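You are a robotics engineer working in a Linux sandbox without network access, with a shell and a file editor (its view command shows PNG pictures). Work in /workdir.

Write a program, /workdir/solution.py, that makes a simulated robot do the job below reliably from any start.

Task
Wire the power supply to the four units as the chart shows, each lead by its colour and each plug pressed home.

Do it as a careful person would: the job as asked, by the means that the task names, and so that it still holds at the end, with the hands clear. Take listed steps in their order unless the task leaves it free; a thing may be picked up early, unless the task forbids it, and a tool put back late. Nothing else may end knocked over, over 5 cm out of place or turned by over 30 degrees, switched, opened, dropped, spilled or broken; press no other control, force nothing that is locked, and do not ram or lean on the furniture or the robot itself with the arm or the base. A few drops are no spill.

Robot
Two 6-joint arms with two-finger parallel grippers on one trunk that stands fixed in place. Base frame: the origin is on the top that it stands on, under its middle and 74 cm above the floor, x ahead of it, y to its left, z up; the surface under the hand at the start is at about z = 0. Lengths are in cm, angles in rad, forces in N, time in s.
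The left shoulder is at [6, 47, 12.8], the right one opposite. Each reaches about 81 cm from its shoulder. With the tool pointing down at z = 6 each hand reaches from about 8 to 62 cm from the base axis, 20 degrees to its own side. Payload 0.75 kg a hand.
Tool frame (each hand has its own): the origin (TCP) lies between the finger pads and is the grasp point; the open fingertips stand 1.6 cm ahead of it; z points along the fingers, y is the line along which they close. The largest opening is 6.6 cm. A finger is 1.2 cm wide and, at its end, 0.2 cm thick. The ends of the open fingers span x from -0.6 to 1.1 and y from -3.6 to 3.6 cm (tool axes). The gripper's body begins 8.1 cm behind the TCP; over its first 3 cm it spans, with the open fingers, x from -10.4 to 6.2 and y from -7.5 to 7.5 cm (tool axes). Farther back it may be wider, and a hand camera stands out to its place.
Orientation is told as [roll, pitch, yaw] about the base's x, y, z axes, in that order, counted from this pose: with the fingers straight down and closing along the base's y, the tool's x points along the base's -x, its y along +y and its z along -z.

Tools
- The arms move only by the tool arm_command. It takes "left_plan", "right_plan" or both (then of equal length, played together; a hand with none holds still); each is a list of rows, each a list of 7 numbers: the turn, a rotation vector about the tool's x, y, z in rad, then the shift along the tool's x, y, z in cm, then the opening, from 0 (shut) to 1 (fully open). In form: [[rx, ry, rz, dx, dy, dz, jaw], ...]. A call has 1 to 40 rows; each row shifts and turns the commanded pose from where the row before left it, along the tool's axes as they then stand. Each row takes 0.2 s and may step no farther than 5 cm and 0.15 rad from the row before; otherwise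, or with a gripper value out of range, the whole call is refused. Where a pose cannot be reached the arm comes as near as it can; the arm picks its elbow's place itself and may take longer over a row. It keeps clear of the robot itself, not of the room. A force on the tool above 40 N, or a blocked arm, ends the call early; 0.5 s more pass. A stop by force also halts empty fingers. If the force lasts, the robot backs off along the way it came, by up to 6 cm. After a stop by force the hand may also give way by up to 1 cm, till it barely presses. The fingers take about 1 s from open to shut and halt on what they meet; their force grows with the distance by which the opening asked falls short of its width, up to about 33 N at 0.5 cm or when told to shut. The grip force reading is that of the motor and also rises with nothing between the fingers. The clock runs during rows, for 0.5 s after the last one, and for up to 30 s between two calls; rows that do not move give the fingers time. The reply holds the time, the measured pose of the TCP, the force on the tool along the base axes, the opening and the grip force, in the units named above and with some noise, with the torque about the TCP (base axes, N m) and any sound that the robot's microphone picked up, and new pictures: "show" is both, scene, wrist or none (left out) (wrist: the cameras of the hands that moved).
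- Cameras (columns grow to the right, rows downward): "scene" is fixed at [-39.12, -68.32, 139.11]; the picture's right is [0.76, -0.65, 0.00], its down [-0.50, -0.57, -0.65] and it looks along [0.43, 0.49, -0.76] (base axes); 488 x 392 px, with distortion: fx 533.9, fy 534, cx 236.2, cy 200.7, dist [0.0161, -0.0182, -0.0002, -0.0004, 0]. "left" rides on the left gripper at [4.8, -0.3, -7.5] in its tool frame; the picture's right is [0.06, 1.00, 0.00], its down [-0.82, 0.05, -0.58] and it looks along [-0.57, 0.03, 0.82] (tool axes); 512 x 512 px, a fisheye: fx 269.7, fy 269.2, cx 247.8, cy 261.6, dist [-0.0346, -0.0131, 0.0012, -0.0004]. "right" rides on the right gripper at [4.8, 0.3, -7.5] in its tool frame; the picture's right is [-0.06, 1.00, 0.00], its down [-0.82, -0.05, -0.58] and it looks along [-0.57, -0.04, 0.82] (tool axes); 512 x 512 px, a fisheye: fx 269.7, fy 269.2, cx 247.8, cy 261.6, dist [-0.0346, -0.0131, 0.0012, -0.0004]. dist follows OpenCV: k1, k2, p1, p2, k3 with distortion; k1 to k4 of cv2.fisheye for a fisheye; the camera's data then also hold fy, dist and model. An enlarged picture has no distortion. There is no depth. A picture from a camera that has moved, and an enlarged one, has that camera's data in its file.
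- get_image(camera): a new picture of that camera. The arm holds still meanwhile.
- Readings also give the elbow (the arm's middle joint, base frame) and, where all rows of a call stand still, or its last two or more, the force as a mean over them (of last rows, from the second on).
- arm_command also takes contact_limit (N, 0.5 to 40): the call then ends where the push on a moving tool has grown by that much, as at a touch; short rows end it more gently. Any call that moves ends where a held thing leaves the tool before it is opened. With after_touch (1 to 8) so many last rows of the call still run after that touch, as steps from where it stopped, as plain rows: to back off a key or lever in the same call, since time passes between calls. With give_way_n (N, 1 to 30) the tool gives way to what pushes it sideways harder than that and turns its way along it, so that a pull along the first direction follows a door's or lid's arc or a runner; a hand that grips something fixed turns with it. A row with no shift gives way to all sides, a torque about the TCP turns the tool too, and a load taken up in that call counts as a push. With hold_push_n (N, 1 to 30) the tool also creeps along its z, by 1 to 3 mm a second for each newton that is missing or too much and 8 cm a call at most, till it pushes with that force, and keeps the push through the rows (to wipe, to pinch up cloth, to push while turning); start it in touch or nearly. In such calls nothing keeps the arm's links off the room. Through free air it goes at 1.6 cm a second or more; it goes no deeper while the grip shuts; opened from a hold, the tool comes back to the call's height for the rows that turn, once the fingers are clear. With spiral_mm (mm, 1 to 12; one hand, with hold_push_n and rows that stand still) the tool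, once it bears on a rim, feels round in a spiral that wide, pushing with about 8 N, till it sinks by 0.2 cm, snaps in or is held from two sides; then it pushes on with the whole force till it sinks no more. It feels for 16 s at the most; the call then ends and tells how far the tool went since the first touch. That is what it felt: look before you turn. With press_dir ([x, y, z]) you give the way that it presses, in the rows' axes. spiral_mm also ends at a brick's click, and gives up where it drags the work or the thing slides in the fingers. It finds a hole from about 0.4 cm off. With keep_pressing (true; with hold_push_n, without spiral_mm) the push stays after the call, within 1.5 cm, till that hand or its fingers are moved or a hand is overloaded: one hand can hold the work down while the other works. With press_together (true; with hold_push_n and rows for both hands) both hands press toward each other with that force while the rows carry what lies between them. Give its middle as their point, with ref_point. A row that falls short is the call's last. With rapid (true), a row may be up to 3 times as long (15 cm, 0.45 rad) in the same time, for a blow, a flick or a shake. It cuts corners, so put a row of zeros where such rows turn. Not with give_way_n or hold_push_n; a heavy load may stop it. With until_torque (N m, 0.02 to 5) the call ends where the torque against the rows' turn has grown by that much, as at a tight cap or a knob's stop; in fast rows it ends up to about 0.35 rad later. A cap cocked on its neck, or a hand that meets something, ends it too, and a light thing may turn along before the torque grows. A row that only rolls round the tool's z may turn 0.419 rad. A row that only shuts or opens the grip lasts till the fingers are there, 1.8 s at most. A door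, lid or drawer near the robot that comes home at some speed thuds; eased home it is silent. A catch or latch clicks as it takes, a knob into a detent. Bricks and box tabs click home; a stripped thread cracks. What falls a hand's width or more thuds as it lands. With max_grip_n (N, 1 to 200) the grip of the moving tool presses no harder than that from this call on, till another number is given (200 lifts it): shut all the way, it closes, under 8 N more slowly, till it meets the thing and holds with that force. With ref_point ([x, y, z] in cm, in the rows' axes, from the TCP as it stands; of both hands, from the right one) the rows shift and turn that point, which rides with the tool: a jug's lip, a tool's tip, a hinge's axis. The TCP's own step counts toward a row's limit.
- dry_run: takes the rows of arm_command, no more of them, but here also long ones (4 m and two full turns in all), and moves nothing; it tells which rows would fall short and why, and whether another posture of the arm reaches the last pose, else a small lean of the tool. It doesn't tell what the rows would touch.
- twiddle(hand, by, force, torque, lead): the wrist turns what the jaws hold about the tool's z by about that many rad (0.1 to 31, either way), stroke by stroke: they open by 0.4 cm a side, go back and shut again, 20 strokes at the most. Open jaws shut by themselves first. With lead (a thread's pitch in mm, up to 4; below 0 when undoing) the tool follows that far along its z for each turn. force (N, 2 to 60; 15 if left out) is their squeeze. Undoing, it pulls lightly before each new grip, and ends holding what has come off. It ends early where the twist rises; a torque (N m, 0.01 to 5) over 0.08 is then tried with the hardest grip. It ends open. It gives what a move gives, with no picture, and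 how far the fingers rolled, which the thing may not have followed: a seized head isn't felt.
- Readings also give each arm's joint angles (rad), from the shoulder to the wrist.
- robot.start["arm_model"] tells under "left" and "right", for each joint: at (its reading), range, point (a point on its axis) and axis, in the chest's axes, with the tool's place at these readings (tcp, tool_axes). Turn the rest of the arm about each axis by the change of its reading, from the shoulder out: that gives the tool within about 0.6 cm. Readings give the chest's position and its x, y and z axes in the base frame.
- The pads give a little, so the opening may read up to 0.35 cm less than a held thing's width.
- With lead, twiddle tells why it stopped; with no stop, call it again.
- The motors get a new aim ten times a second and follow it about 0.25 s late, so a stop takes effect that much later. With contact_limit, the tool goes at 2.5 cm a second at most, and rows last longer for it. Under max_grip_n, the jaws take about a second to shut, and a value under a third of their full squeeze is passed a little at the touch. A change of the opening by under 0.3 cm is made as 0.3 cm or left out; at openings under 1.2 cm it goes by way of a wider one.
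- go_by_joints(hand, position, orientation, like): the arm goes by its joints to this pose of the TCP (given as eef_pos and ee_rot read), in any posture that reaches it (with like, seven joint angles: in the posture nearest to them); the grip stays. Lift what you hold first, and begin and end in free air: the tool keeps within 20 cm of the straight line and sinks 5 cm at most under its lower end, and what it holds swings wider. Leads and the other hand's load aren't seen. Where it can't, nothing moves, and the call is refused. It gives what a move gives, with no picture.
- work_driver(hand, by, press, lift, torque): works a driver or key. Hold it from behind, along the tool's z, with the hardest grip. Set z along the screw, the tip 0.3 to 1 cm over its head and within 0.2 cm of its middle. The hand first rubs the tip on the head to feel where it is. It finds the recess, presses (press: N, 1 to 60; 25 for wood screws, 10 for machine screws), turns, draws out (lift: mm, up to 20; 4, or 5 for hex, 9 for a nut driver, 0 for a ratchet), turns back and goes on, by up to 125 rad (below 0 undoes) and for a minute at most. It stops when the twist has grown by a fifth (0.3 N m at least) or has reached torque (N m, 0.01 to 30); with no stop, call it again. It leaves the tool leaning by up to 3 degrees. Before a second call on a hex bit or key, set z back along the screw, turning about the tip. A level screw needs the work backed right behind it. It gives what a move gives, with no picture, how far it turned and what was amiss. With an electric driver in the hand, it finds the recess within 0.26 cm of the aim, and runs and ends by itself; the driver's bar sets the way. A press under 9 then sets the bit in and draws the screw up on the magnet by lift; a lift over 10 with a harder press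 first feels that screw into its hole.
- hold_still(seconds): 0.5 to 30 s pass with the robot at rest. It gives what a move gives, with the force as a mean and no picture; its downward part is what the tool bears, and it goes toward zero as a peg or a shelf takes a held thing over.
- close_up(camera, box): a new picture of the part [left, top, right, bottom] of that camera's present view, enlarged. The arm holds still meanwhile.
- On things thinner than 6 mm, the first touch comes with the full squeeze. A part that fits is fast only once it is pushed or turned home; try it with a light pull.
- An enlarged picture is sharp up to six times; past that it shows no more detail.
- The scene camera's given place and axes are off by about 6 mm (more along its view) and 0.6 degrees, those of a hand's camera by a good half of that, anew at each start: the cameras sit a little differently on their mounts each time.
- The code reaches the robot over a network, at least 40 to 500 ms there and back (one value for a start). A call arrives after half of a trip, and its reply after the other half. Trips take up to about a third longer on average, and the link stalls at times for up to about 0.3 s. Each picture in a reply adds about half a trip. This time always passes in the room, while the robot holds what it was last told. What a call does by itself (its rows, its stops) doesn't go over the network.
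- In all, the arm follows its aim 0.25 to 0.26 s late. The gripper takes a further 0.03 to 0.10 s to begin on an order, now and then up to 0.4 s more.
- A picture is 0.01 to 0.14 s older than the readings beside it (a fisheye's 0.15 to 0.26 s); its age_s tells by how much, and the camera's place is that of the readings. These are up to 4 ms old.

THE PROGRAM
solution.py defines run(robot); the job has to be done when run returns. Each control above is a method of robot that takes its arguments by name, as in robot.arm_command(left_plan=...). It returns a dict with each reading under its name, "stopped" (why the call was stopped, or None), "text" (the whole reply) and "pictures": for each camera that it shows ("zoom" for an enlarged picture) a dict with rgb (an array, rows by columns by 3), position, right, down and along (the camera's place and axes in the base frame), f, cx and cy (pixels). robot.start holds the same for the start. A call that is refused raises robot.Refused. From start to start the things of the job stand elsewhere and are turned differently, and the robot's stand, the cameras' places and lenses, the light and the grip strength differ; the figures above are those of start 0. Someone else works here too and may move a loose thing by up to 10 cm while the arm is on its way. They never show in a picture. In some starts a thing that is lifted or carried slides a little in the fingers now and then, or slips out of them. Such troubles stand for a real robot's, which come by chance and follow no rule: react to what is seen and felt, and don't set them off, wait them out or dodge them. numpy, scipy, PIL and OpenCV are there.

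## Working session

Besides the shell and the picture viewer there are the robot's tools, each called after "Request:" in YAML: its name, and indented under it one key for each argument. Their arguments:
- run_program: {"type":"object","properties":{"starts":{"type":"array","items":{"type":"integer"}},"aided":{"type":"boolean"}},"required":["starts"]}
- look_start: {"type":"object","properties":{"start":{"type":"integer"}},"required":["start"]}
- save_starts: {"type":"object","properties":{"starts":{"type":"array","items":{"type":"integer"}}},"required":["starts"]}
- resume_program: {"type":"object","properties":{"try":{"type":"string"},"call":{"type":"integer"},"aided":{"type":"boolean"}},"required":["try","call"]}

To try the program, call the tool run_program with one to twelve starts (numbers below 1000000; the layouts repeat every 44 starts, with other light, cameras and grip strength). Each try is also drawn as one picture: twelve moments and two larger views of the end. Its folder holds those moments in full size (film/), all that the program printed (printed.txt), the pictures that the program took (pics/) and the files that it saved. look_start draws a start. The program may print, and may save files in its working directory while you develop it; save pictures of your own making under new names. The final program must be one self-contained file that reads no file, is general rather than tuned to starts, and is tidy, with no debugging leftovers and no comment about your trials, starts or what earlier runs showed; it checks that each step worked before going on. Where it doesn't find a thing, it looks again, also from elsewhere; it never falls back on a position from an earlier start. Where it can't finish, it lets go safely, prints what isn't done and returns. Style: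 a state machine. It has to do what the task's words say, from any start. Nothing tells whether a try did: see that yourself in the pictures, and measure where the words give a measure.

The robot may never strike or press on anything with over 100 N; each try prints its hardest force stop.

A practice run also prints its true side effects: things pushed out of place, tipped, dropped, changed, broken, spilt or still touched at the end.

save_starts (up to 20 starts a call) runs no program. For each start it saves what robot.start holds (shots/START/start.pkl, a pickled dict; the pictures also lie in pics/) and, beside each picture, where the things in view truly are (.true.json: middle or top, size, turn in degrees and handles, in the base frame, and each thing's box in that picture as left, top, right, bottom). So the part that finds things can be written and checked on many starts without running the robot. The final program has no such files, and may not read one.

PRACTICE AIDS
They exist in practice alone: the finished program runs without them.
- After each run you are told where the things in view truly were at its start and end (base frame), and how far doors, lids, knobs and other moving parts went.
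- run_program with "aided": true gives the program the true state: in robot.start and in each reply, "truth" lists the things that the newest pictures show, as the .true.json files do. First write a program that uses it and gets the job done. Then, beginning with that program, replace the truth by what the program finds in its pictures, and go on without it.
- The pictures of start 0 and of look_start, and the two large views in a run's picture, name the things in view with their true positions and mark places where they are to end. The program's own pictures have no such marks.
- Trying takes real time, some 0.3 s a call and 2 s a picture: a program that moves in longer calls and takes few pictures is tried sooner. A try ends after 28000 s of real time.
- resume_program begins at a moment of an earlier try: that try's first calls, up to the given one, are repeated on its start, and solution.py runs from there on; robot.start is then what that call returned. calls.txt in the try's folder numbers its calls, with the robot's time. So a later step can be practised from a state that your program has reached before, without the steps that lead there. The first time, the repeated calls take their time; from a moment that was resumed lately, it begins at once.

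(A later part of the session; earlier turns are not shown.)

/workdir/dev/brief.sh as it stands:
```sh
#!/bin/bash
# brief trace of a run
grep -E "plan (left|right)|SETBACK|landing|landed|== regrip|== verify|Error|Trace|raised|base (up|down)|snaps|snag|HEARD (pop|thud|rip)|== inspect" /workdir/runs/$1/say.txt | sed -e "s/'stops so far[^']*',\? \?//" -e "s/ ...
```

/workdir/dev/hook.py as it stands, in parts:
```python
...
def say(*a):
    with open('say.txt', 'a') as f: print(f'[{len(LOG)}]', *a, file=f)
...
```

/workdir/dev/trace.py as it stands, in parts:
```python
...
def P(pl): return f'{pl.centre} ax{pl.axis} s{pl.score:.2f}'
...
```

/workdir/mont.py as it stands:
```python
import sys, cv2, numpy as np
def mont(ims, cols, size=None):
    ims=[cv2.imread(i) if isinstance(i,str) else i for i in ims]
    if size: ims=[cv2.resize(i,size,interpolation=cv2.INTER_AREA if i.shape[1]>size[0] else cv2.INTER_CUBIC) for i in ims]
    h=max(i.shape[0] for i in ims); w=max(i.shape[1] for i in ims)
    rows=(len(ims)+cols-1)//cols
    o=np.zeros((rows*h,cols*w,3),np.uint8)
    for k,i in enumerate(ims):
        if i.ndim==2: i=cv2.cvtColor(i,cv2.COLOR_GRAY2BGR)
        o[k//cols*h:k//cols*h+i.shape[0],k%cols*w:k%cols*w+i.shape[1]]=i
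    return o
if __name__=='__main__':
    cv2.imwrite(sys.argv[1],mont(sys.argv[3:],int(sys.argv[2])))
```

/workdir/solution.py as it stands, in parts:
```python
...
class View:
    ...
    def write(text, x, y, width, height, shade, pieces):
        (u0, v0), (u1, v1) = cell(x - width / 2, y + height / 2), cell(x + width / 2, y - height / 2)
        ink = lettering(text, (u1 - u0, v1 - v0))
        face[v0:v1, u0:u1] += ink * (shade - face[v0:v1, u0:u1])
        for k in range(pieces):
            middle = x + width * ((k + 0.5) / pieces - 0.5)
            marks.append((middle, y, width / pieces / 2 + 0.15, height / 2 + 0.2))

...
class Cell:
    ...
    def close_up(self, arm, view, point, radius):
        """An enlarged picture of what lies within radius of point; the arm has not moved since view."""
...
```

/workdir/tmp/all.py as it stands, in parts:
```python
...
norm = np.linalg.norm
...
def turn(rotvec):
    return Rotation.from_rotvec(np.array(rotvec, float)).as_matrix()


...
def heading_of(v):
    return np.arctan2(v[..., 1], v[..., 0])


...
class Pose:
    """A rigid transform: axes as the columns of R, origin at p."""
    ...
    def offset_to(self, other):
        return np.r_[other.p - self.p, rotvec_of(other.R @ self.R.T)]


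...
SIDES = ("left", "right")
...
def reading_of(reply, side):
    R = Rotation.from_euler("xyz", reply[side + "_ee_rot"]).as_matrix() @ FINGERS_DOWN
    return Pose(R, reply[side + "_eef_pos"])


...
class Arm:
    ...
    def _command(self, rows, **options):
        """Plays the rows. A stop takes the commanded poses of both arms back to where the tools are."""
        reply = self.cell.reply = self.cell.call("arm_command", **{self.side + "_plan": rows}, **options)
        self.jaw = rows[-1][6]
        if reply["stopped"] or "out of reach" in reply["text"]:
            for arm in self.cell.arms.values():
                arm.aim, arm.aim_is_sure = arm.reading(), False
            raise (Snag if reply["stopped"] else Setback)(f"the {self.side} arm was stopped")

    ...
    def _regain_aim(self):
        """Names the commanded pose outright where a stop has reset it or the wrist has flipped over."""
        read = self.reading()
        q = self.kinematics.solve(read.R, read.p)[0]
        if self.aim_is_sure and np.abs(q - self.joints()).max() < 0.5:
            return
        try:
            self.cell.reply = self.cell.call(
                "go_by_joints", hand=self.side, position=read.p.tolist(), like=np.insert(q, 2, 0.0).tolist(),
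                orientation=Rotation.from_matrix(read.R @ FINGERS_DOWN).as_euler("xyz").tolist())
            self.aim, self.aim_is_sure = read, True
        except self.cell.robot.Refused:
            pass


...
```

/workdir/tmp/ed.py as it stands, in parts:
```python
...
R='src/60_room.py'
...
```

```bash
cd /workdir && ls runs/027_start7/film; ls runs/027_start7/pics | awk -F_ '{print $1}' | sort -n | uniq | tr '\n' ' ' | cut -c1-400; cat dev/pics.py | head -20; python dev/pics.py 027_start7 3 480 135 137 140 147 150 153
```

```text
00_0s.png
01_22s.png
02_56s.png
03_75s.png
04_94s.png
05_109s.png
06_139s.png
07_163s.png
08_195s.png
09_221s.png
10_277s.png
11_308s.png
000 004 006 009 011 014 018 020 023 025 028 030 033 035 038 041 043 046 048 051 054 056 060 061 065 068 070 088 100 102 104 107 109 111 114 116 119 121 125 126 128 129 137 138 139 141 142 159 162 165 168 172 173 175 176 178 179 
# python dev/pics.py run cols size idx...   -> tmp/m.png of the pictures of these calls (1-based)
exec(open('/workdir/dev/load.py').read())
d=pickle.load(open(f'/workdir/runs/{sys.argv[1]}/log.pkl','rb'))[1]; ims=[]
for i in map(int,sys.argv[4:]):
    for c,p in d[i-1][2]['pictures'].items():
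        im=cv2.imdecode(p['rgb'],1)[...,::-1].copy(); im=cv2.resize(im,(int(sys.argv[3]),)*2,interpolation=cv2.INTER_AREA)
        cv2.putText(im,f'{i} {c}',(4,16),0,.55,(255,255,255),2); ims.append(im)
cols=int(sys.argv[2])
while len(ims)%cols: ims.append(0*ims[0])
cv2.imwrite('/workdir/tmp/m.png',np.vstack([np.hstack(ims[i:i+cols]) for i in range(0,len(ims),cols)]))
```

View /workdir/tmp/m.png

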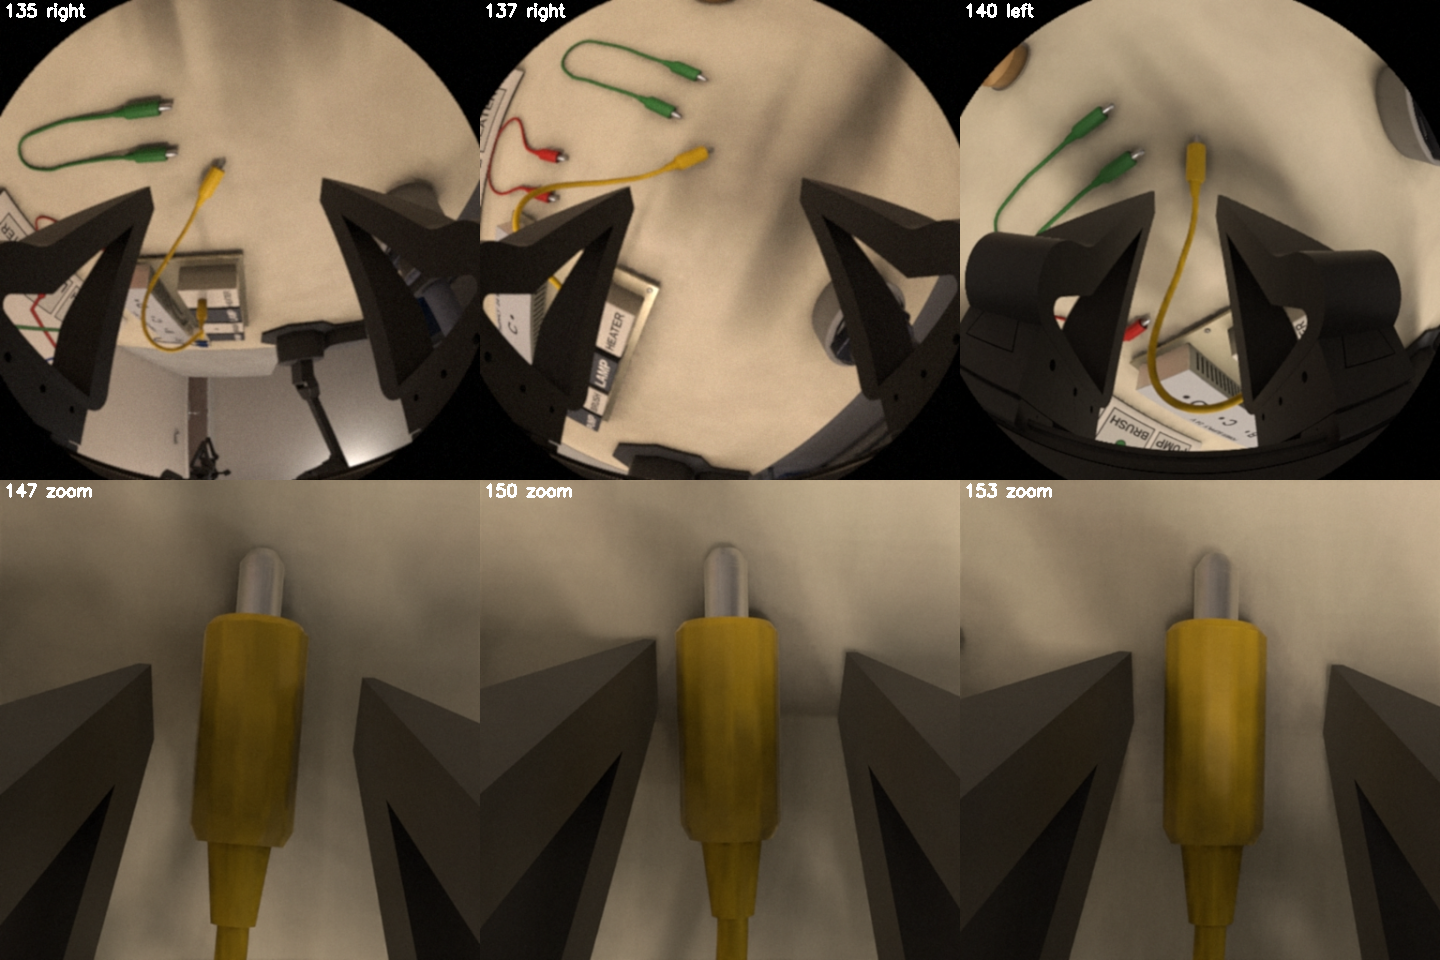

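```bash
cd /workdir && python - <<'E'
exec(open('/workdir/dev/load.py').read())
first,d=pickle.load(open('runs/027_start7/log.pkl','rb'))
rows=d[155][1]['left_plan']
open('solution.py','w').write('''
import numpy as np, cv2
rows=%r
def run(robot):
    ims=[]
    for k in range(0,len(rows),4):
        r=robot.arm_command(left_plan=rows[k:k+4])
        print(k,r['left_eef_pos'],r['left_contact_force'],r['stopped'])
        z=robot.close_up(camera='scene',box=[140,130,290,250])
        ims.append(cv2.resize(z['pictures']['zoom']['rgb'][...,::-1].copy(),(450,360)))
    while len(ims)%%4: ims.append(0*ims[0])
    cv2.imwrite('rep.png',np.vstack([np.hstack(ims[i:i+4]) for i in range(0,len(ims),4)]))
'''%rows)
p=first['pictures']['scene']
for pt in ([25,10,5],[35,15,5],[22,-6,0]):
    v=np.array(pt)-p['position']; print(p['cx']+p['f']*(v@p['right'])/(v@p['along']),p['cy']+p['f']*(v@p['down'])/(v@p['along']))
E
```

```text
183.2236933607315 236.1343678050096
203.29558388972777 215.58236146825462
210.52346941297895 287.5911611970595
```

```bash
cd /workdir && sed -i 's/box=\[140,130,290,250\]/box=[145,185,270,285]/' solution.py
```

```text
(no output)
```

Request:
resume_program:
  try: "027_start7"
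  call: 155

```text
start 7: the program ran to its end; ended at 254 s after 16 calls; force stops 0; side effects: rack yellow c is still touched; rack yellow lead is still touched; picture: runs/028_start7/film.png
truly, at the start (base frame, cm): red lead middle [43.7, 1.3, 0.3]; red plug middle [35.5, 3.0, 0.7], turned 97.0 degrees; red plug middle [36.0, -1.1, 0.7], turned 97.0 degrees; blue lead middle [41.4, 50.6, 0.3]; blue plug middle [32.8, 53.7, 0.7], turned 83.0 degrees; blue plug middle [32.3, 49.6, 0.7], turned 83.0 degrees; yellow lead middle [21.6, 36.2, 0.3]; yellow plug middle [13.0, 33.7, 0.7], turned 114.0 degrees; yellow plug middle [14.7, 29.9, 0.7], turned 114.0 degrees; green lead middle [35.3, -12.0, 0.3]; green plug middle [26.6, -9.1, 0.7], turned 85.0 degrees; green plug middle [26.2, -13.2, 0.7], turned 85.0 degrees; head cover middle [27.6, -45.7, 6.7], turned -89.0 degrees; steamer head leaflet middle [59.5, -45.2, 13.3], turned -89.0 degrees; new temperature probe middle [29.1, -25.4, 2.8], turned -89.0 degrees; probe holder middle [29.1, -25.4, 1.2], turned -89.0 degrees
truly, at the end (base frame, cm): red lead middle [43.7, 1.3, 0.3]; red plug middle [35.5, 3.0, 0.7], turned 97.0 degrees; red plug middle [36.0, -1.1, 0.7], turned 97.0 degrees; blue lead middle [41.4, 50.6, 0.3]; blue plug middle [32.8, 53.7, 0.7], turned 83.0 degrees; blue plug middle [32.3, 49.6, 0.7], turned 83.0 degrees; yellow lead middle [34.0, 14.4, 12.1]; yellow plug middle [31.4, 13.7, 10.0], turned -173.0 degrees; yellow plug middle [26.9, 10.9, 6.0], turned -34.0 degrees; green lead middle [35.3, -12.0, 0.3]; green plug middle [26.6, -9.1, 0.7], turned 85.0 degrees; green plug middle [26.2, -13.2, 0.7], turned 85.0 degrees; machine base middle [30.4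, 20.9, 2.3], turned -87.0 degrees; head cover middle [27.6, -45.7, 6.7], turned -89.0 degrees; wiring chart middle [57.1, 11.5, 13.3], turned -90.0 degrees; new temperature probe middle [29.1, -25.4, 2.8], turned -89.0 degrees
0 [23.04, -4.69, 9.96] [2.7, -7.7, -4.7] None
4 [26.46, -0.96, 9.66] [9.7, -15.0, -1.8] None
8 [29.15, 3.01, 9.26] [9.4, -13.0, -2.8] None
12 [31.2, 6.87, 9.25] [10.1, -11.2, -2.7] None
16 [31.68, 9.8, 9.32] [6.4, -10.5, -5.2] None
20 [30.85, 11.68, 9.82] [1.2, -17.6, -6.8] None
24 [31.01, 13.7, 10.15] [-2.3, -19.7, -4.6] None
28 [31.38, 14.01, 9.75] [-8.2, -14.7, 2.2] None
```

View /workdir/runs/028_start7/rep.png

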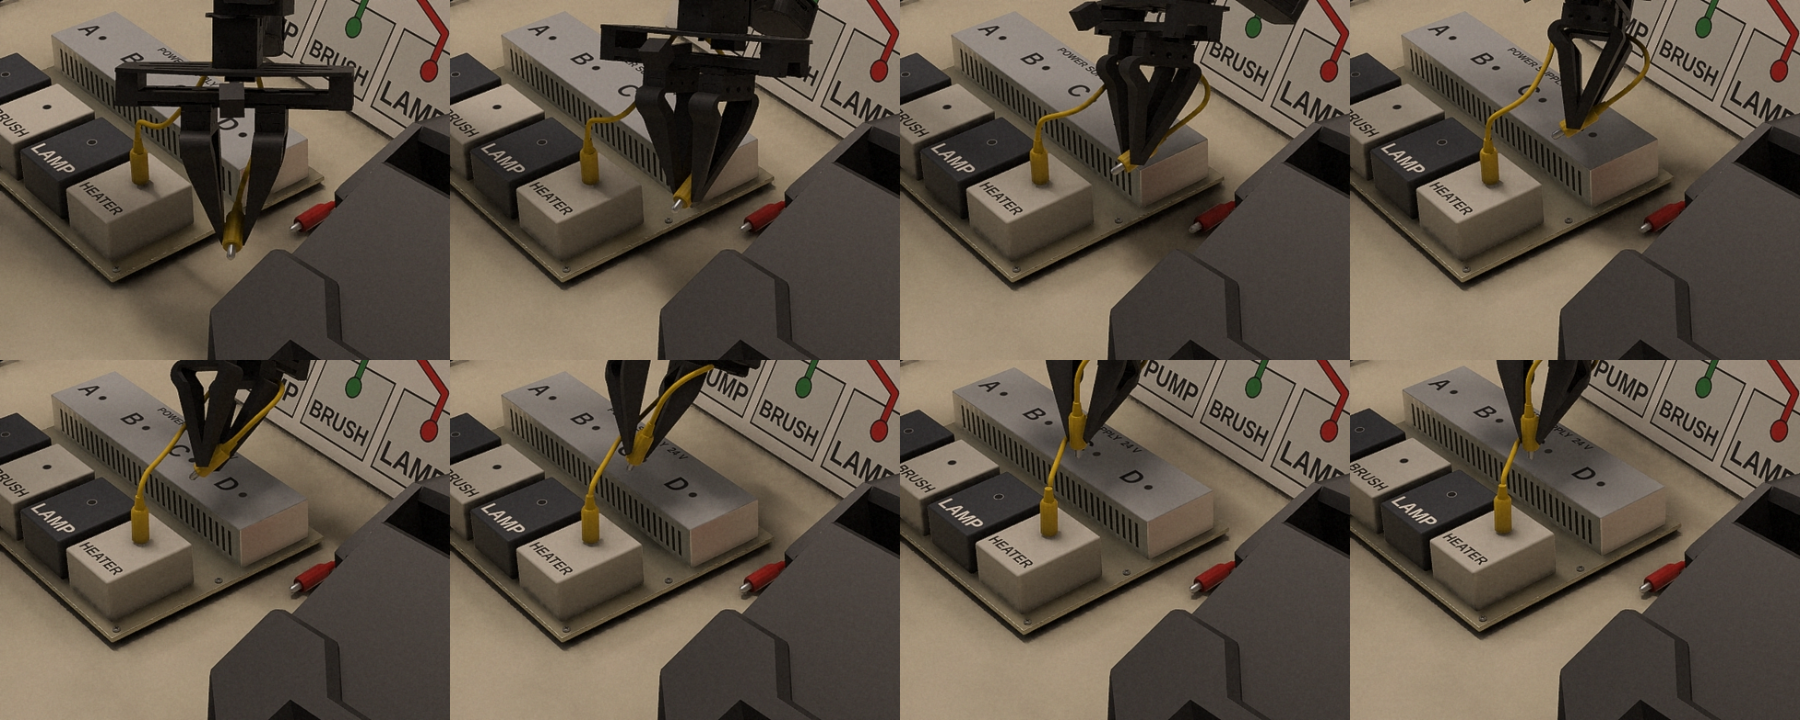

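```bash
cd /workdir && python - <<'E'
exec(open('/workdir/dev/load.py').read())
first,d=pickle.load(open('runs/027_start7/log.pkl','rb'))
for i in list(range(157,176)):
    n,kw,r=d[i-1]
    print(i,n,len(kw.get('left_plan',[])),kw.get('contact_limit',''),r.get('left_eef_pos'),r.get('left_contact_force'),r.get('left_opening'),(r['stopped'] or '')[:150])
E
for s in 5 13 19; do echo "-- $s"; dev/brief.sh 027_start$s 130 | uniq | head -24; done
```

```text
157 arm_command 4 0.5 [30.56, 13.45, 9.71] [-2.8, -2.1, -0.6] 1.16 stopped in row 2 (left hand): the force on the tool changed by as much as was asked; the commanded pose now lies on the row's line, as far along as th
158 arm_command 2  [30.3, 13.6, 11.8] [-1.7, -3.5, -8.5] 1.16 
159 go_by_joints 0  [30.2, 13.51, 11.62] [1.2, -1.4, 3.3] 1.16 
160 arm_command 18  [13.1, 22.25, 6.44] [2.7, -0.8, 5.6] 1.16 stopped in row 18 (left hand): the force on the tool passed its limit at 43 N (the readings are from after the stop); the commanded pose is now the me
161 arm_command 4 0.5 [13.15, 22.29, 6.61] [2.1, -4.1, 3.6] 1.16 stopped in row 2 (left hand): the force on the tool changed by as much as was asked; the commanded pose now lies on the row's line, as far along as th
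162 arm_command 2  [12.91, 22.58, 9.02] [-0.4, 0.5, -6.8] 1.16 
163 go_by_joints 0  [12.89, 22.58, 8.98] [0.6, -1.4, 4.9] 1.16 
164 arm_command 4  [12.97, 22.35, 6.12] [0.5, 0.0, 5.3] 1.16 stopped in row 4 (left hand): the force on the tool passed its limit at 45 N (the readings are from after the stop); the commanded pose is now the mea
165 arm_command 4  [13.15, 22.02, 5.78] [-0.1, 0.3, 7.8] 1.16 stopped in row 4 (left hand): the force on the tool passed its limit at 52 N (the readings are from after the stop); the commanded pose is now the mea
166 arm_command 4  [13.23, 21.89, 5.74] [0.6, 0.3, 7.1] 1.16 stopped in row 4 (left hand): the force on the tool passed its limit at 48 N (the readings are from after the stop); the commanded pose is now the mea
167 arm_command 4  [13.23, 21.84, 5.7] [-0.4, -0.1, 7.2] 1.16 stopped in row 4 (left hand): the force on the tool passed its limit at 48 N (the readings are from after the stop); the commanded pose is now the mea
168 arm_command 4  [13.25, 21.79, 5.71] [-0.3, 0.6, 5.6] 1.2 stopped in row 4 (left hand): the force on the tool passed its limit at 64 N (the readings are from after the stop); the commanded pose is now the mea
169 arm_command 4  [13.26, 21.78, 5.7] [-0.4, 1.0, 5.8] 1.16 stopped in row 4 (left hand): the force on the tool passed its limit at 49 N (the readings are from after the stop); the commanded pose is now the mea
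170 arm_command 4  [13.28, 21.76, 5.67] [0.0, -0.2, 6.2] 1.16 stopped in row 4 (left hand): the force on the tool passed its limit at 60 N (the readings are from after the stop); the commanded pose is now the mea
171 arm_command 4  [13.29, 21.79, 5.68] [-0.5, 0.9, 4.6] 1.16 stopped in row 4 (left hand): the force on the tool passed its limit at 54 N (the readings are from after the stop); the commanded pose is now the mea
172 arm_command 4  [13.29, 21.8, 5.68] [-1.0, 0.5, 4.1] 1.16 stopped in row 4 (left hand): the force on the tool passed its limit at 49 N (the readings are from after the stop); the commanded pose is now the mea
173 arm_command 4  [13.3, 21.79, 5.67] [0.8, -0.2, 6.4] 1.16 stopped in row 4 (left hand): the force on the tool passed its limit at 62 N (the readings are from after the stop); the commanded pose is now the mea
174 arm_command 4  [13.3, 21.78, 5.65] [-0.1, -0.3, 6.2] 1.16 stopped in row 4 (left hand): the force on the tool passed its limit at 59 N (the readings are from after the stop); the commanded pose is now the mea
175 arm_command 4  [13.29, 21.78, 5.65] [0.6, -2.0, 4.5] 1.16 stopped in row 4 (left hand): the force on the tool passed its limit at 55 N (the readings are from after the stop); the commanded pose is now the mea
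-- 5
[40] plan right 90 cost 3.8 red [15.94 0.15 0.67] [ 6.09 -16.34 0.64] LIFT left [-9.9 -7.9 5. ]
[77] !! SETBACK raise_base the base does not lift []
[87] base down [([33.9, 13.6, 2.3], -89.0, 0)] TRUE [15.9, -0.4, 0.7] y103 t90 [16.7, -4.1, 0.7] y99 t90
[97] plan right 90 cost 3.8 red [15.95 -0.29 0.67] [ 6.13 -16.31 0.64] LIFT left [-9.9 -7.9 5. ]
[133] !! SETBACK raise_base the base does not lift []
[143] base down [([34.0, 13.6, 2.3], -90.0, 0)] TRUE [15.9, -0.9, 0.7] y106 t90 [16.7, -4.1, 0.7] y99 t90
[153] plan right 90 cost 3.7 red [16.61 -3.9 0.66] [ 9.08 -15.73 0.64] LIFT left [-9.9 -7.9 5. ]
[189] !! SETBACK raise_base the base does not lift []
[199] base down [([34.0, 13.7, 2.3], -90.0, 0)] TRUE [15.9, -0.9, 0.7] y105 t90 [16.7, -4.2, 0.7] y100 t90
[209] plan right 90 cost 3.7 red [16.58 -4.11 0.69] [ 9.03 -15.81 0.64] LIFT left [-9.9 -7.9 5. ]
[245] !! SETBACK raise_base the base does not lift []
[255] base down [([34.2, 13.7, 2.5], -90.0, 1)] TRUE [15.8, -0.9, 0.7] y105 t90 [16.6, -4.3, 0.7] y99 t90
[265] plan right 105 cost 5.2 red [16.53 -4.17 0.31] [ 5.26 -12.9 0.64] LIFT left [-9.9 -7.9 5. ]
[301] !! SETBACK raise_base the base does not lift []
[311] base down [([34.2, 13.7, 2.5], -90.0, 1)] TRUE [15.8, -0.9, 0.7] y104 t90 [16.4, -4.2, 0.7] y99 t90
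[321] plan right 90 cost 3.7 red [16.33 -4.09 0.63] [ 9.06 -15.78 0.64] LIFT left [-9.9 -7.9 5. ]
[357] !! SETBACK raise_base the base does not lift []
[367] base down [([34.2, 13.7, 2.5], -90.0, 1)] TRUE [15.8, -0.9, 0.7] y103 t90 [16.5, -4.4, 0.7] y98 t90
[377] plan right 52 cost 6.0 red [16.53 -4.21 0.2 ] [ 9.11 -15.77 0.64] LIFT left [-9.9 -7.9 5. ]
[413] !! SETBACK raise_base the base does not lift []
[423] base down [([34.3, 13.7, 2.5], -91.0, 1)] TRUE [15.8, -0.9, 0.7] y102 t90 [16.6, -4.5, 0.7] y98 t90
[433] plan right 70 cost 5.2 red [16.59 -4.31 0.32] [ 9.08 -15.81 0.64] LIFT left [-9.9 -7.9 5. ]
[469] !! SETBACK raise_base the base does not lift []
[479] base down [([34.3, 13.8, 2.5], -91.0, 1)] TRUE [15.8, -0.9, 0.7] y101 t90 [16.5, -4.7, 0.7] y98 t90
-- 13
[41] plan right 105 cost 9.1 red [ 34.33 -13.77 0.68] [ 18.99 -18. 0.64] LIFT left [ 9.9 -2.44 4.94]
[84] !! SETBACK raise_base the left arm was stopped ['stopped in row 2 (left hand): the force on the tool passed its limit at 40 N
[95] base down [([38.5, 7.6, 2.3], -97.0, 0)] TRUE [32.7, -9.4, 0.7] y115 t90 [33.7, -12.2, 0.7] y106 t90
[106] plan right 70 cost 10.3 red [ 33.71 -12.62 0.73] [ 22.06 -21.6 0.64] LIFT left [ 9.9 -2.44 4.94]
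[145] !! SETBACK raise_base the base does not lift []
[150] !! SETBACK lower_base the left arm was stopped ['stopped in row 5 (left hand): the force on the tool passed its limit at 40 
[160] base down [([38.2, 7.8, 2.3], -98.0, 0)] TRUE [32.7, -9.4, 0.7] y114 t90 [33.3, -11.5, 0.7] y102 t90
[171] plan right 70 cost 9.9 red [ 33.21 -11.98 0.71] [ 19.11 -17.94 0.64] LIFT left [ 9.9 -2.44 4.94]
[205] !! SETBACK raise_base the base does not lift []
[210] !! SETBACK lower_base the left arm was stopped ['stopped in row 3 (left hand): the force on the tool passed its limit at 40 
[220] base down [([37.9, 8.0, 2.3], -99.0, 0)] TRUE [32.7, -9.5, 0.7] y114 t90 [33.1, -11.0, 0.7] y99 t90
[231] !! SETBACK check_cord the red plug is not where it was []
[257] !! SETBACK check_cord the red plug is not where it was []
[271] !! SETBACK check_cord the red plug is not where it was []
[326] !! SETBACK check_cord the red plug is not where it was []
[337] !! SETBACK check_cord the red plug is not where it was []
[363] !! SETBACK check_cord the red plug is not where it was []
[401] !! SETBACK check_cord the red plug is not where it was []
[427] !! SETBACK check_cord the red plug is not where it was []
[432] plan left 58 cost 7.7 yellow [32.52 32.5 0.74] HEATER 
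[446] landing [16.16 -7.35 0.64] cs -120 bearing -160
[447] landed TRUE [32.1, -1.1, 9.2] y-30 t3 [16.2, -7.8, 1.3] y92 t61
[470] plan right 52 cost 6.3 yellow [16.16 -8.13 1.17] C 
[508] plan left 52 cost 5.9 blue [43.05 35.74 0.9 ] PUMP 
-- 19
[48] plan right 90 cost 4.7 red [18.04 3.74 0.65] [ 11.32 -11.56 0.64] LIFT left [-9.9 -7.9 5. ]
[86] !! SETBACK raise_base the base does not lift []
[96] base down [([36.9, 13.5, 2.3], -88.0, 0)] TRUE [19.6, 7.6, 0.7] y66 t90 [17.9, 3.7, 0.7] y64 t90
[107] plan right 90 cost 4.4 red [18.04 3.56 0.77] [ 11.3 -11.72 0.64] LIFT left [-9.9 -7.9 5. ]
[145] !! SETBACK raise_base the base does not lift []
[155] base down [([37.0, 13.6, 2.3], -88.0, 0)] TRUE [19.6, 7.6, 0.7] y66 t90 [17.8, 3.6, 0.7] y65 t90
[166] plan right 90 cost 4.3 red [17.85 3.35 0.83] [ 11.25 -11.81 0.64] LIFT left [-9.9 -7.9 5. ]
[204] !! SETBACK raise_base the base does not lift []
[214] base down [([37.1, 13.6, 2.3], -89.0, 0)] TRUE [19.6, 7.5, 0.7] y65 t90 [17.7, 3.9, 0.7] y63 t90
[225] plan right 90 cost 4.4 red [17.86 3.63 0.79] [ 11.26 -11.84 0.64] LIFT left [-9.9 -7.9 5. ]
[263] !! SETBACK raise_base the base does not lift []
[273] base down [([37.3, 13.6, 2.3], -89.0, 0)] TRUE [19.6, 7.5, 0.7] y65 t90 [17.7, 4.2, 0.7] y62 t90
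[284] plan right 90 cost 4.5 red [17.86 3.94 0.75] [ 11.24 -11.87 0.64] LIFT left [-9.9 -7.9 5. ]
[321] !! SETBACK raise_base the base does not lift []
[331] base down [([37.5, 13.6, 2.3], -90.0, 0)] TRUE [19.6, 7.5, 0.7] y65 t90 [17.7, 4.0, 0.7] y62 t90
[342] plan right 90 cost 4.4 red [17.86 3.7 0.77] [ 11.24 -11.9 0.64] LIFT left [-9.9 -7.9 5. ]
[379] !! SETBACK raise_base the base does not lift []
[389] base down [([37.6, 13.6, 2.3], -90.0, 0)] TRUE [19.6, 7.5, 0.7] y64 t90 [17.5, 4.0, 0.7] y63 t90
[400] plan right 90 cost 4.4 red [17.66 3.73 0.89] [ 11.26 -11.89 0.64] LIFT left [-9.9 -7.9 5. ]
[437] !! SETBACK raise_base the base does not lift []
[447] base down [([37.8, 13.6, 2.3], -91.0, 0)] TRUE [19.6, 7.5, 0.7] y64 t90 [17.5, 4.0, 0.7] y61 t90
[458] plan right 90 cost 4.5 red [17.6 3.75 0.73] [ 11.21 -11.95 0.64] LIFT left [-9.9 -7.9 5. ]
[495] !! SETBACK raise_base the base does not lift []
[505] base down [([37.9, 13.7, 2.3], -91.0, 0)] TRUE [19.6, 7.5, 0.7] y64 t90 [17.6, 3.9, 0.7] y61 t90
```

```bash
cd /workdir && cat dev/raise.py; cat src/50_kinematics.py | sed -n 1,60p; python - <<'E'
exec(open('/workdir/dev/load.py').read())
for run,a,b in (('027_start5',62,78),('027_start13',66,86),('027_start13',128,151)):
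    first,d=pickle.load(open(f'runs/{run}/log.pkl','rb'))
    p0=None
    for i in range(a,b):
        n,kw,r=d[i-1]
        if 'left_plan' in kw and kw['left_plan'][-1][6]==0:
            p=reading_of(r,'left')
            p0=p0 or p
            print(i,p.p-p0.p,np.degrees(p0.offset_to(p)[3:]).round(1),r['left_contact_force'],r['left_moment'],r['left_opening'])
E
```

```text
exec(open('/workdir/dev/load.py').read())
import re
for f in sys.argv[2:]:
    first,d=pickle.load(open(f'/workdir/runs/{f}/log.pkl','rb')); n=0; on=False
    for l in open(f'/workdir/runs/{f}/say.txt'):
        m=re.match(r'\[(\d+)\] +(.*)',l)
        if not m: continue
        if 'LIFT' in m[2]: side=m[2].split('LIFT ')[1].split()[0]; lift=m[2].split('LIFT ')[1]
        if m[2].startswith('== raise_base'): on=True
        if on and m[2].startswith('grip'): a=int(m[1])
        if on and ('SETBACK' in m[2] or m[2].startswith('raised')):
            on=False; n+=1
            if n>int(sys.argv[1]): break
            p0=np.array(d[a-1][2][side+'_eef_pos']); print(f,a,lift,reading_of(d[a-1][2],side).R[:,2],m[2][:50])
            print('   ',' | '.join(f"{d[i-1][2][side+'_eef_pos'][2]-p0[2]:.2f} {np.round(d[i-1][2][side+'_contact_force']).astype(int)} {d[i-1][2][side+'_opening']:.1f}" for i in range(a,int(m[1])+1)))


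# ---------------------------------------------------------------- arm kinematics

JOINTS = [0, 1, 3, 4, 5, 6]
JOINT_YIELD = np.array([15.0, 3.4, 3.4, 13.0, 11.0, 100.0]) * 1e-5  # rad per N cm


class Kinematics:
    """Six joints: waist, shoulder, elbow and a wrist whose three axes meet."""

    def __init__(self, model, chest):
        self.at = np.array(model["at"])[JOINTS]
        self.low, self.high = np.array(model["range"])[JOINTS].T
        self.points = chest(np.array(model["point"])[JOINTS])
        self.axes = unit(np.array(model["axis"])[JOINTS] @ chest.R.T)
        self.tool = chest @ Pose(Rotation.from_matrix(np.array(model["tool_axes"]).T).as_matrix(), model["tcp"])
        self.shoulder, elbow, wrist = self.points[[1, 2, 4]]
        self.upper, self.fore = norm(elbow - self.shoulder), norm(wrist - elbow)
        self.hand = norm(self.tool.p - wrist)
        self.sense = np.sign(self.axes[0, 2])
        self.zero = np.zeros(6)
        self.zero = wrapped(self.at - self.solve(self.tool.R, self.tool.p)[0])

    def forward(self, q):
        """The tool's pose, and the joints' points and axes."""
        chain, points, axes = Pose(), [], []
        for angle, point, axis in zip(q - self.at, self.points, self.axes):
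            points.append(chain(point))
            axes.append(chain.R @ axis)
            R = turn(axis * angle)
            chain = chain @ Pose(R, point - R @ point)
        return chain @ self.tool, np.array(points), np.array(axes)

    def give(self, q, force):
        """The shift and turn by which the commanded pose has to lead the tool for it to press with that force."""
        tool, points, axes = self.forward(q)
        jacobian = np.c_[np.cross(axes, tool.p - points), axes].T
        return jacobian @ (JOINT_YIELD * (force @ jacobian[:3]))

    def solve(self, R, p):
        """Joint angles, elbow, wrist and the reach to spare for tool poses (any number at once)."""
        z = R[..., 2]
        wrist = p - self.hand * z
        d = wrist - self.shoulder
        heading, span = np.arctan2(d[..., 1], d[..., 0]), norm(d, axis=-1)
        rise = np.arcsin(d[..., 2] / span) + np.arccos(
            np.clip((self.upper ** 2 + span ** 2 - self.fore ** 2) / (2 * self.upper * span), -1, 1))
        out = level(heading)
        side = np.cross(UP, out)
        elbow = self.shoulder + self.upper * (np.cos(rise)[..., None] * out + np.sin(rise)[..., None] * UP)
        fore = unit(wrist - elbow)
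        dip = np.arctan2(-fore[..., 2], np.sum(fore * out, axis=-1))
        hinge = unit(np.cross(fore, z))
        roll = np.arctan2(np.sum(np.cross(side, hinge) * fore, axis=-1), np.sum(side * hinge, axis=-1))
        y = R[..., 1]
        spin = np.arctan2(np.sum(np.cross(hinge, y) * z, axis=-1), np.sum(hinge * y, axis=-1))
        q = np.stack([self.sense * heading, -rise, dip + rise, self.sense * roll, angle_between(fore, z),
                      self.sense * spin], axis=-1)
        return wrapped(q + self.zero), elbow, wrist, self.upper + self.fore - span
62 [0. 0. 0.] [0. 0. 0.] [-0.5, 2.8, 5.0] [-0.54, -0.16, 0.11] 5.58
63 [ 0.02 -0.03  0.  ] [0. 0. 0.] [-0.3, 2.4, -3.9] [-0.71, 0.06, 0.09] 5.58
64 [ 0.02 -0.03  0.  ] [0. 0. 0.] [-3.4, 5.0, -9.0] [-0.79, -0.17, 0.1] 5.58
65 [ 0.02 -0.03  0.  ] [0. 0. 0.] [-0.7, 2.6, -8.1] [0.11, 0.21, 0.17] 5.58
66 [ 0.02 -0.03  0.  ] [0. 0. 0.] [-3.6, 5.0, -9.9] [-0.34, -0.09, 0.11] 5.58
67 [ 0.02 -0.03  0.  ] [0. 0. 0.] [-2.6, 4.4, -12.2] [-0.69, 0.06, 0.08] 5.58
68 [ 0.02 -0.03  0.  ] [0. 0. 0.] [1.2, 0.2, -13.8] [0.01, 0.18, 0.01] 5.58
69 [ 0.02 -0.03  0.  ] [0. 0. 0.] [-2.1, 3.4, -16.2] [-0.13, -0.06, 0.13] 5.58
70 [ 0.02 -0.03  0.  ] [0. 0. 0.] [2.9, -1.6, -17.5] [-0.32, 0.29, 0.05] 5.58
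71 [ 0.   -0.05  0.05] [ 0.1 -0.   0.1] [-1.3, 2.9, -21.0] [-0.1, -0.14, 0.11] 5.58
72 [ 0.   -0.05  0.05] [ 0.1 -0.   0.1] [-0.1, 0.7, -22.4] [0.19, 0.18, 0.14] 5.58
73 [-0.03 -0.07  0.08] [0.1 0.1 0.1] [-3.5, 5.6, -23.3] [-0.41, -0.05, 0.03] 5.58
74 [-0.05 -0.09  0.1 ] [0.1 0.2 0.1] [-1.4, 1.0, -23.2] [0.15, 0.01, 0.07] 5.58
75 [-0.04 -0.09  0.11] [0.1 0.1 0.1] [0.6, -0.2, -23.7] [-0.11, 0.06, 0.17] 5.58
76 [-0.04 -0.09  0.13] [0.1 0.2 0.1] [-3.1, 4.0, -26.7] [-0.38, 0.01, 0.06] 5.58
77 [-0.02 -0.09  0.26] [0.1 0.1 0.1] [-4.4, 5.4, -26.2] [-0.37, 0.12, 0.13] 5.58
71 [0. 0. 0.] [0. 0. 0.] [-0.2, 0.0, 3.8] [0.66, -0.13, 0.24] 5.58
72 [0.01 0.   0.  ] [0. 0. 0.] [-2.2, 3.5, -7.9] [-0.58, 0.06, -0.26] 5.58
73 [ 0.01 -0.01  0.  ] [0. 0. 0.] [-5.0, 11.4, -11.1] [-0.45, 0.11, -0.17] 5.58
74 [0.03 0.03 0.08] [0.2 0.  0.2] [-8.5, 21.6, -17.9] [-0.28, -0.08, -0.21] 5.58
75 [ 0.04 -0.02  0.03] [-0.2  0.   0.2] [1.1, -5.0, -14.0] [0.48, 0.27, 0.24] 5.58
76 [ 0.06 -0.01  0.11] [-0.2  0.   0.4] [-3.7, 7.6, -17.2] [0.4, 0.32, 0.2] 5.58
77 [ 0.16 -0.05  0.22] [-0.3 -0.2  0.7] [0.6, -0.7, -17.3] [0.39, 0.22, 0.34] 5.58
78 [ 0.27 -0.1   0.25] [-0.6 -0.4  0.8] [2.1, -6.9, -21.7] [-0.12, 0.04, 0.12] 5.58
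79 [ 0.22 -0.08  0.24] [-0.5 -0.3  0.7] [3.8, -10.5, -24.0] [-0.31, -0.1, 0.03] 5.58
80 [-0.01  0.03  0.21] [ 0.2 -0.   0.3] [3.9, -11.1, -28.2] [-0.35, -0.19, -0.09] 5.58
81 [-0.05  0.07  0.35] [0.5 0.1 0.2] [4.0, -11.3, -29.1] [-0.38, -0.11, -0.12] 5.62
82 [-0.1   0.11  0.51] [0.8 0.3 0.2] [6.5, -18.5, -29.9] [-0.29, -0.15, -0.08] 5.62
83 [-0.17  0.16  0.61] [ 1.2  0.4 -0.1] [9.3, -23.2, -30.8] [-0.26, -0.16, -0.09] 5.58
84 [-0.34  0.17  0.54] [ 1.5  0.6 -0.3] [0.8, -2.4, 1.7] [-0.34, 0.17, -0.15] 5.58
133 [0. 0. 0.] [0. 0. 0.] [-4.8, 12.6, 0.4] [-0.06, -0.21, -0.02] 5.58
134 [ 0.01  0.   -0.01] [ 0.   0.1 -0. ] [-1.4, 2.9, -6.9] [0.32, 0.28, 0.24] 5.58
135 [ 0.01  0.   -0.01] [ 0.   0.1 -0. ] [-3.0, 2.4, -8.6] [-0.14, 0.36, -0.02] 5.58
136 [ 0.02 -0.01  0.03] [0.  0.1 0.1] [-6.1, 13.6, -14.6] [0.42, -0.04, 0.1] 5.58
137 [ 0.07 -0.03  0.07] [-0.2  0.1  0.2] [-4.2, 9.2, -16.2] [0.4, 0.12, 0.2] 5.58
138 [ 0.25 -0.08  0.22] [-0.6  0.1  0.6] [-8.2, 19.4, -19.8] [-0.03, 0.16, 0.13] 5.58
139 [ 0.27 -0.08  0.27] [-0.5  0.1  0.6] [-5.5, 10.7, -23.1] [-0.4, -0.16, -0.07] 5.58
140 [ 0.24 -0.05  0.35] [-0.4  0.1  0.5] [-2.4, 3.4, -25.4] [-0.43, -0.18, -0.02] 5.58
141 [0.17 0.03 0.53] [0.  0.3 0.6] [-1.3, 2.5, -26.7] [-0.51, -0.13, -0.09] 5.62
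142 [0.12 0.06 0.55] [0.2 0.4 0.5] [2.6, -7.9, -28.3] [-0.48, -0.16, -0.05] 5.62
143 [0.03 0.14 0.66] [0.7 0.7 0.3] [1.3, -5.7, -28.3] [-0.51, -0.17, -0.07] 5.62
144 [-0.06  0.19  0.69] [1.  0.8 0.1] [4.5, -14.4, -31.8] [-0.53, -0.21, -0.06] 5.62
145 [-0.11  0.24  0.8 ] [ 1.3  1.  -0. ] [6.6, -17.3, -32.2] [-0.49, -0.21, -0.08] 5.62
150 [-0.44  0.29  0.27] [ 1.9  1.5 -0.5] [0.1, -1.4, -4.7] [0.04, 0.08, -0.11] 5.62
```

```bash
cd /workdir && sed -n '/def raise_base/,/def _check_hold/p' tmp/src_025/80_job.py; ls runs | grep -E "^02[3-6]" | tr '\n' ' '; python dev/raise.py 2 025_start13 025_start19 025_start17 025_start18 025_start2 027_start2 027_start8 027_start17 2>&1 | cut -c1-420
```

```text
    def raise_base(self):
        """The other hand takes one of the units and tilts the base, till the foot is clear of the cord."""
        helper, lift = self.arm.other, self.plan.lift
        self.hold_on_base = self.calibration.base() @ lift.grip
        helper.travel(self.hold_on_base.shifted(APPROACH * UP), UNIT_OPENING)
        for gaps in ((2.5,), (1.6, 1.4, 0.5, 0.0)):
            base = helper.reckoning(self.cell.look(helper)) @ self.calibration.base()
            for gap in gaps:
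                helper.steer((base @ lift.grip).shifted(gap * UP), 0.9)
        helper.grip(0.0)
        self.hold_on_base = helper.tool()
        if not helper.holds(5.2, 6.0):
            raise Setback("the fingers did not close on the unit")
        raised = (base @ lift.tilt)(base.local(self.hold_on_base.p))
        helper.lean(-14.0, np.zeros(6))
        for _ in range(10):
            lacking = raised - helper.tool().p
            if lacking[2] < 0.15 and helper.holds(5.2):
                return State.RELAY
            helper.nudge(np.clip(0.6 * lacking + 0.1 * UP, -0.5, 0.5), stride=0.3)
        raise Setback("the base does not lift")

    def lower_base(self):
        helper = self.arm.other
        if helper.holds():
            helper.glide([self.hold_on_base], stride=0.4)
        if helper.tool().p[2] < self.hold_on_base.p[2] + 4:
            helper.relax()
            helper.grip(UNIT_OPENING)
            helper.nudge(APPROACH * UP, stride=2.0)
        self.hold_on_base = None
        self._park(helper)
        return State.FIND_PLUGS

    def _check_hold(self):
023_start1 023_start3 024_start1 024_start10 024_start13 024_start3 024_start6 024_start9 025_start10 025_start13 025_start6 025_start7 026_start0 025_start13 69 left [ 9.9  -2.44  4.94] [ 0.38 -0.02 -0.92] !! SETBACK raise_base the left arm was stopped ['s
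    0.00 [ 3 -8  7] 5.6 | -0.01 [ 2 -7 -4] 5.6 | -0.01 [  7 -18  -8] 5.6 | 0.01 [ 11 -28 -10] 5.6 | 0.03 [ 2 -6  3] 5.6
025_start13 122 left [ 9.9  -2.44  4.94] [ 0.39 -0.02 -0.92] !! SETBACK raise_base the left arm was stopped ['s
    0.00 [ 1 -2  7] 5.6 | 0.00 [ -3   6 -10] 5.6 | 0.00 [  3  -6 -12] 5.6 | -0.01 [  8 -17 -14] 5.6 | 0.00 [ 3 -8  6] 5.6
Traceback (most recent call last):
  File "/workdir/dev/raise.py", line 4, in <module>
    first,d=pickle.load(open(f'/workdir/runs/{f}/log.pkl','rb')); n=0; on=False
                        ~~~~^^^^^^^^^^^^^^^^^^^^^^^^^^^^^^^^^^^
FileNotFoundError: [Errno 2] No such file or directory: '/workdir/runs/025_start19/log.pkl'
```

```bash
cd /workdir && cat > dev/carries.py <<'E'
# second-plug carries: height, yaw, end force
exec(open('/workdir/dev/load.py').read())
import re
for f in sys.argv[1:]:
    f=f.replace('runs/','')
    try: first,d=pickle.load(open(f'/workdir/runs/{f}/log.pkl','rb'))
    except Exception: continue
    lines=[re.match(r'\[(\d+)\] +(.*)',l) for l in open(f'/workdir/runs/{f}/say.txt')]
    lines=[(int(m[1]),m[2]) for m in lines if m]
    out=[]
    for k,(n,t) in enumerate(lines):
        if t.startswith('== carry'):
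            nxt=next(((a,b) for a,b in lines[k+1:] if b.startswith('==')),None)
            if nxt is None or any(b.startswith('landing') for a,b in lines[k:k+4]) or nxt[0]==n: continue
            i=nxt[0]; name,kw,r=d[i-1]
            side=next((s for s in SIDES if s+'_plan' in kw),None)
            if side is None: continue
            prev=next(x[2] for x in d[n-1::-1] if 'left_eef_pos' in x[2])
            p=reading_of(prev,side); P=[p]
            for j in range(n+1,i+1):
                for row in d[j-1][1].get(side+'_plan',[]): P.append(P[-1]@Pose(turn(row[:3]),row[3:6]))
            yaw=np.unwrap([heading_of(q.R[:,1]) for q in P]); z=np.array([q.p[2] for q in P])
            dy=np.abs(np.diff(yaw))
            out.append(f"{n}:z{z.max():.0f}/{(dy@z[1:])/dy.sum():.0f} y{np.degrees(yaw[-1]-yaw[0]):.0f} F{norm(r[side+'_contact_force'][:2]):.0f}"+('' if nxt[1].startswith('== insert') else ' !!'))
    print(f,' | '.join(out))
E
python dev/carries.py runs/02[2457]_start*; sed -n '/^def cord_between/,/^$/p' src/4*.py
```

```text
022_start0 444:z18/17 y67 F1 | 635:z11/11 y-58 F8 | 751:z14/14 y-68 F3 | 794:z18/18 y-39 F2
022_start1 104:z11/11 y-33 F6 | 347:z11/11 y-81 F2 | 519:z17/17 y-186 F2 | 680:z19/18 y62 F2
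022_start10 141:z12/12 y-36 F9 | 273:z19/19 y-58 F3 | 793:z18/18 y-48 F3 | 872:z18/12 y-77 F21
022_start13 369:z10/10 y-14 F12 | 488:z17/16 y-57 F1 | 577:z10/9 y-34 F7
022_start15 94:z11/11 y-45 F13 | 176:z12/11 y-48 F15 | 262:z11/10 y-49 F16 | 365:z19/18 y93 F2
022_start16 260:z10/10 y-53 F9 | 299:z10/9 y-32 F5 | 443:z10/10 y-11 F3 | 580:z18/17 y76 F3
022_start3 102:z14/13 y-140 F1 | 196:z18/13 y89 F5 | 372:z11/10 y-46 F10 | 421:z29/19 y-86 F4 !! | 493:z14/14 y-63 F2 | 677:z17/17 y27 F4 | 727:z18/17 y-5 F2
022_start4 108:z19/19 y117 F1 | 368:z15/14 y-97 F4 | 480:z13/11 y-70 F1 | 642:z14/14 y-70 F3
022_start6 93:z11/11 y-7 F1 | 420:z12/11 y-26 F3 | 534:z11/10 y123 F3 | 596:z19/18 y-72 F1
022_start7 151:z11/10 y-51 F8 | 435:z18/18 y64 F3 | 589:z30/21 y-28 F3 !! | 741:z18/18 y-36 F2 | 854:z18/17 y-137 F3
022_start8 374:z11/11 y113 F2 | 487:z10/10 y-79 F3 | 575:z19/18 y-153 F1 | 634:z19/18 y-39 F2 | 838:z18/17 y2 F3
022_start9 95:z11/11 y-76 F13 | 267:z11/11 y-45 F8 | 485:z11/10 y119 F9 | 638:z19/14 y-121 F3
024_start1 45:z11/11 y-16 F1 !!
024_start10 
024_start13 
024_start3 
024_start6 
024_start9 
025_start10 141:z12/12 y-138 F10 | 236:z19/19 y-97 F2 | 327:z19/18 y-7 F2 | 413:z18/17 y-61 F3
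025_start13 422:z12/12 y-56 F2 | 505:z11/10 y35 F2
025_start6 127:z11/11 y-123 F11 | 264:z11/11 y-22 F7 | 299:z18/18 y-153 F2 | 325:z18/18 y-61 F2 | 404:z14/14 y23 F2
025_start7 260:z11/11 y-53 F10 | 368:z11/11 y-43 F10 | 475:z19/17 y19 F2
027_start1 95:z11/11 y-52 F7 | 213:z12/12 y60 F2 | 310:z14/13 y-92 F1 | 433:z18/17 y125 F2
027_start11 123:z11/11 y-47 F11 | 302:z15/15 y-114 F1 | 488:z13/9 y-98 F1
027_start12 81:z11/11 y-60 F10 | 186:z12/11 y22 F2 | 291:z18/18 y-23 F1 | 320:z14/14 y11 F2 | 431:z18/18 y182 F2
027_start13 481:z14/11 y122 F2 | 556:z11/10 y21 F12
027_start14 104:z10/10 y-59 F11 | 177:z11/11 y-53 F14 | 283:z14/14 y-86 F1 | 469:z19/19 y70 F2
027_start17 246:z18/18 y-4 F1 | 326:z11/11 y-39 F4 | 398:z18/17 y-47 F1 | 519:z15/14 y119 F2
027_start18 252:z11/11 y-66 F10 | 378:z11/11 y-34 F10 | 472:z14/13 y-106 F2 | 639:z18/17 y-210 F2
027_start19 
027_start2 199:z11/11 y-79 F9 | 287:z18/18 y-64 F1 | 358:z18/17 y-49 F2 | 457:z18/14 y-26 F3
027_start5 592:z12/12 y-62 F11 | 686:z18/18 y-70 F2
027_start7 155:z10/9 y-189 F18 !!
027_start8 151:z12/11 y-61 F1 | 269:z12/12 y15 F9 | 375:z18/16 y-116 F2 | 532:z21/13 y54 F1
def cord_between(first, second):
    """The likely run of a cord from one plug to the other."""
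    t = np.linspace(0, 1, 19)[:, None]
    a, b = first.at(RELIEF_END), second.at(RELIEF_END)
    for swell in np.arange(2.0, 20.0):
        run = (1 - t) ** 2 * (a * (1 + 2 * t) - 3 * t * swell * first.axis) \
            + t ** 2 * (b * (3 - 2 * t) - 3 * (1 - t) * swell * second.axis)
        if norm(np.diff(run, axis=0), axis=1).sum() > CORD_LENGTH:
            break
    return np.maximum(run, [-np.inf, -np.inf, CORD_RADIUS])
```

```bash
cd /workdir && cat > dev/misses.py <<'E'
exec(open('/workdir/dev/load.py').read())
allm=[]
for f in sys.argv[1:]:
    f=f.replace('runs/','')
    first,d=pickle.load(open(f'/workdir/runs/{f}/log.pkl','rb'))
    aim={s:reading_of(first,s) for s in SIDES}
    for i,(n,kw,r) in enumerate(d,1):
        if n=='go_by_joints' and 'left_eef_pos' in r: aim[kw['hand']]=reading_of({kw['hand']+'_eef_pos':kw['position'],kw['hand']+'_ee_rot':kw['orientation']},kw['hand'])
        for s in SIDES:
            rows=kw.get(s+'_plan',[])
            for row in rows: aim[s]=aim[s]@Pose(turn(row[:3]),row[3:6])
            if len(rows)>=8 and not r['stopped']:
                m=reading_of(r,s).p-aim[s].p; allm.append((norm(m[:2]),m[2],f,i,rows[-1][6]==0))
        if r.get('stopped') or 'out of reach' in r.get('text',''):
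            aim={s:reading_of(r,s) for s in SIDES}
a=np.array([m[:2] for m in allm]); print(len(a),np.percentile(a[:,0],[50,90,99]),np.percentile(a[:,1],[1,10,50,90,99]))
for m in sorted(allm,reverse=True)[:12]: print(np.round(m[:2],2),m[2:])
E
python dev/misses.py runs/027_start*
```

```text
1023 [0.22 0.4  0.62] [-1.48 -0.75 -0.1   0.39  0.71]
[4.86 0.34] ('027_start7', 156, True)
[ 0.79 -0.71] ('027_start18', 629, False)
[ 0.7  -0.23] ('027_start19', 275, False)
[ 0.69 -0.41] ('027_start13', 482, True)
[ 0.69 -0.8 ] ('027_start13', 297, False)
[0.68 0.16] ('027_start13', 683, True)
[ 0.67 -0.41] ('027_start5', 31, False)
[ 0.66 -0.88] ('027_start5', 542, False)
[ 0.66 -0.45] ('027_start5', 98, False)
[ 0.66 -0.79] ('027_start7', 2, False)
[ 0.62 -0.  ] ('027_start14', 32, False)
[0.61 0.01] ('027_start19', 576, False)
```

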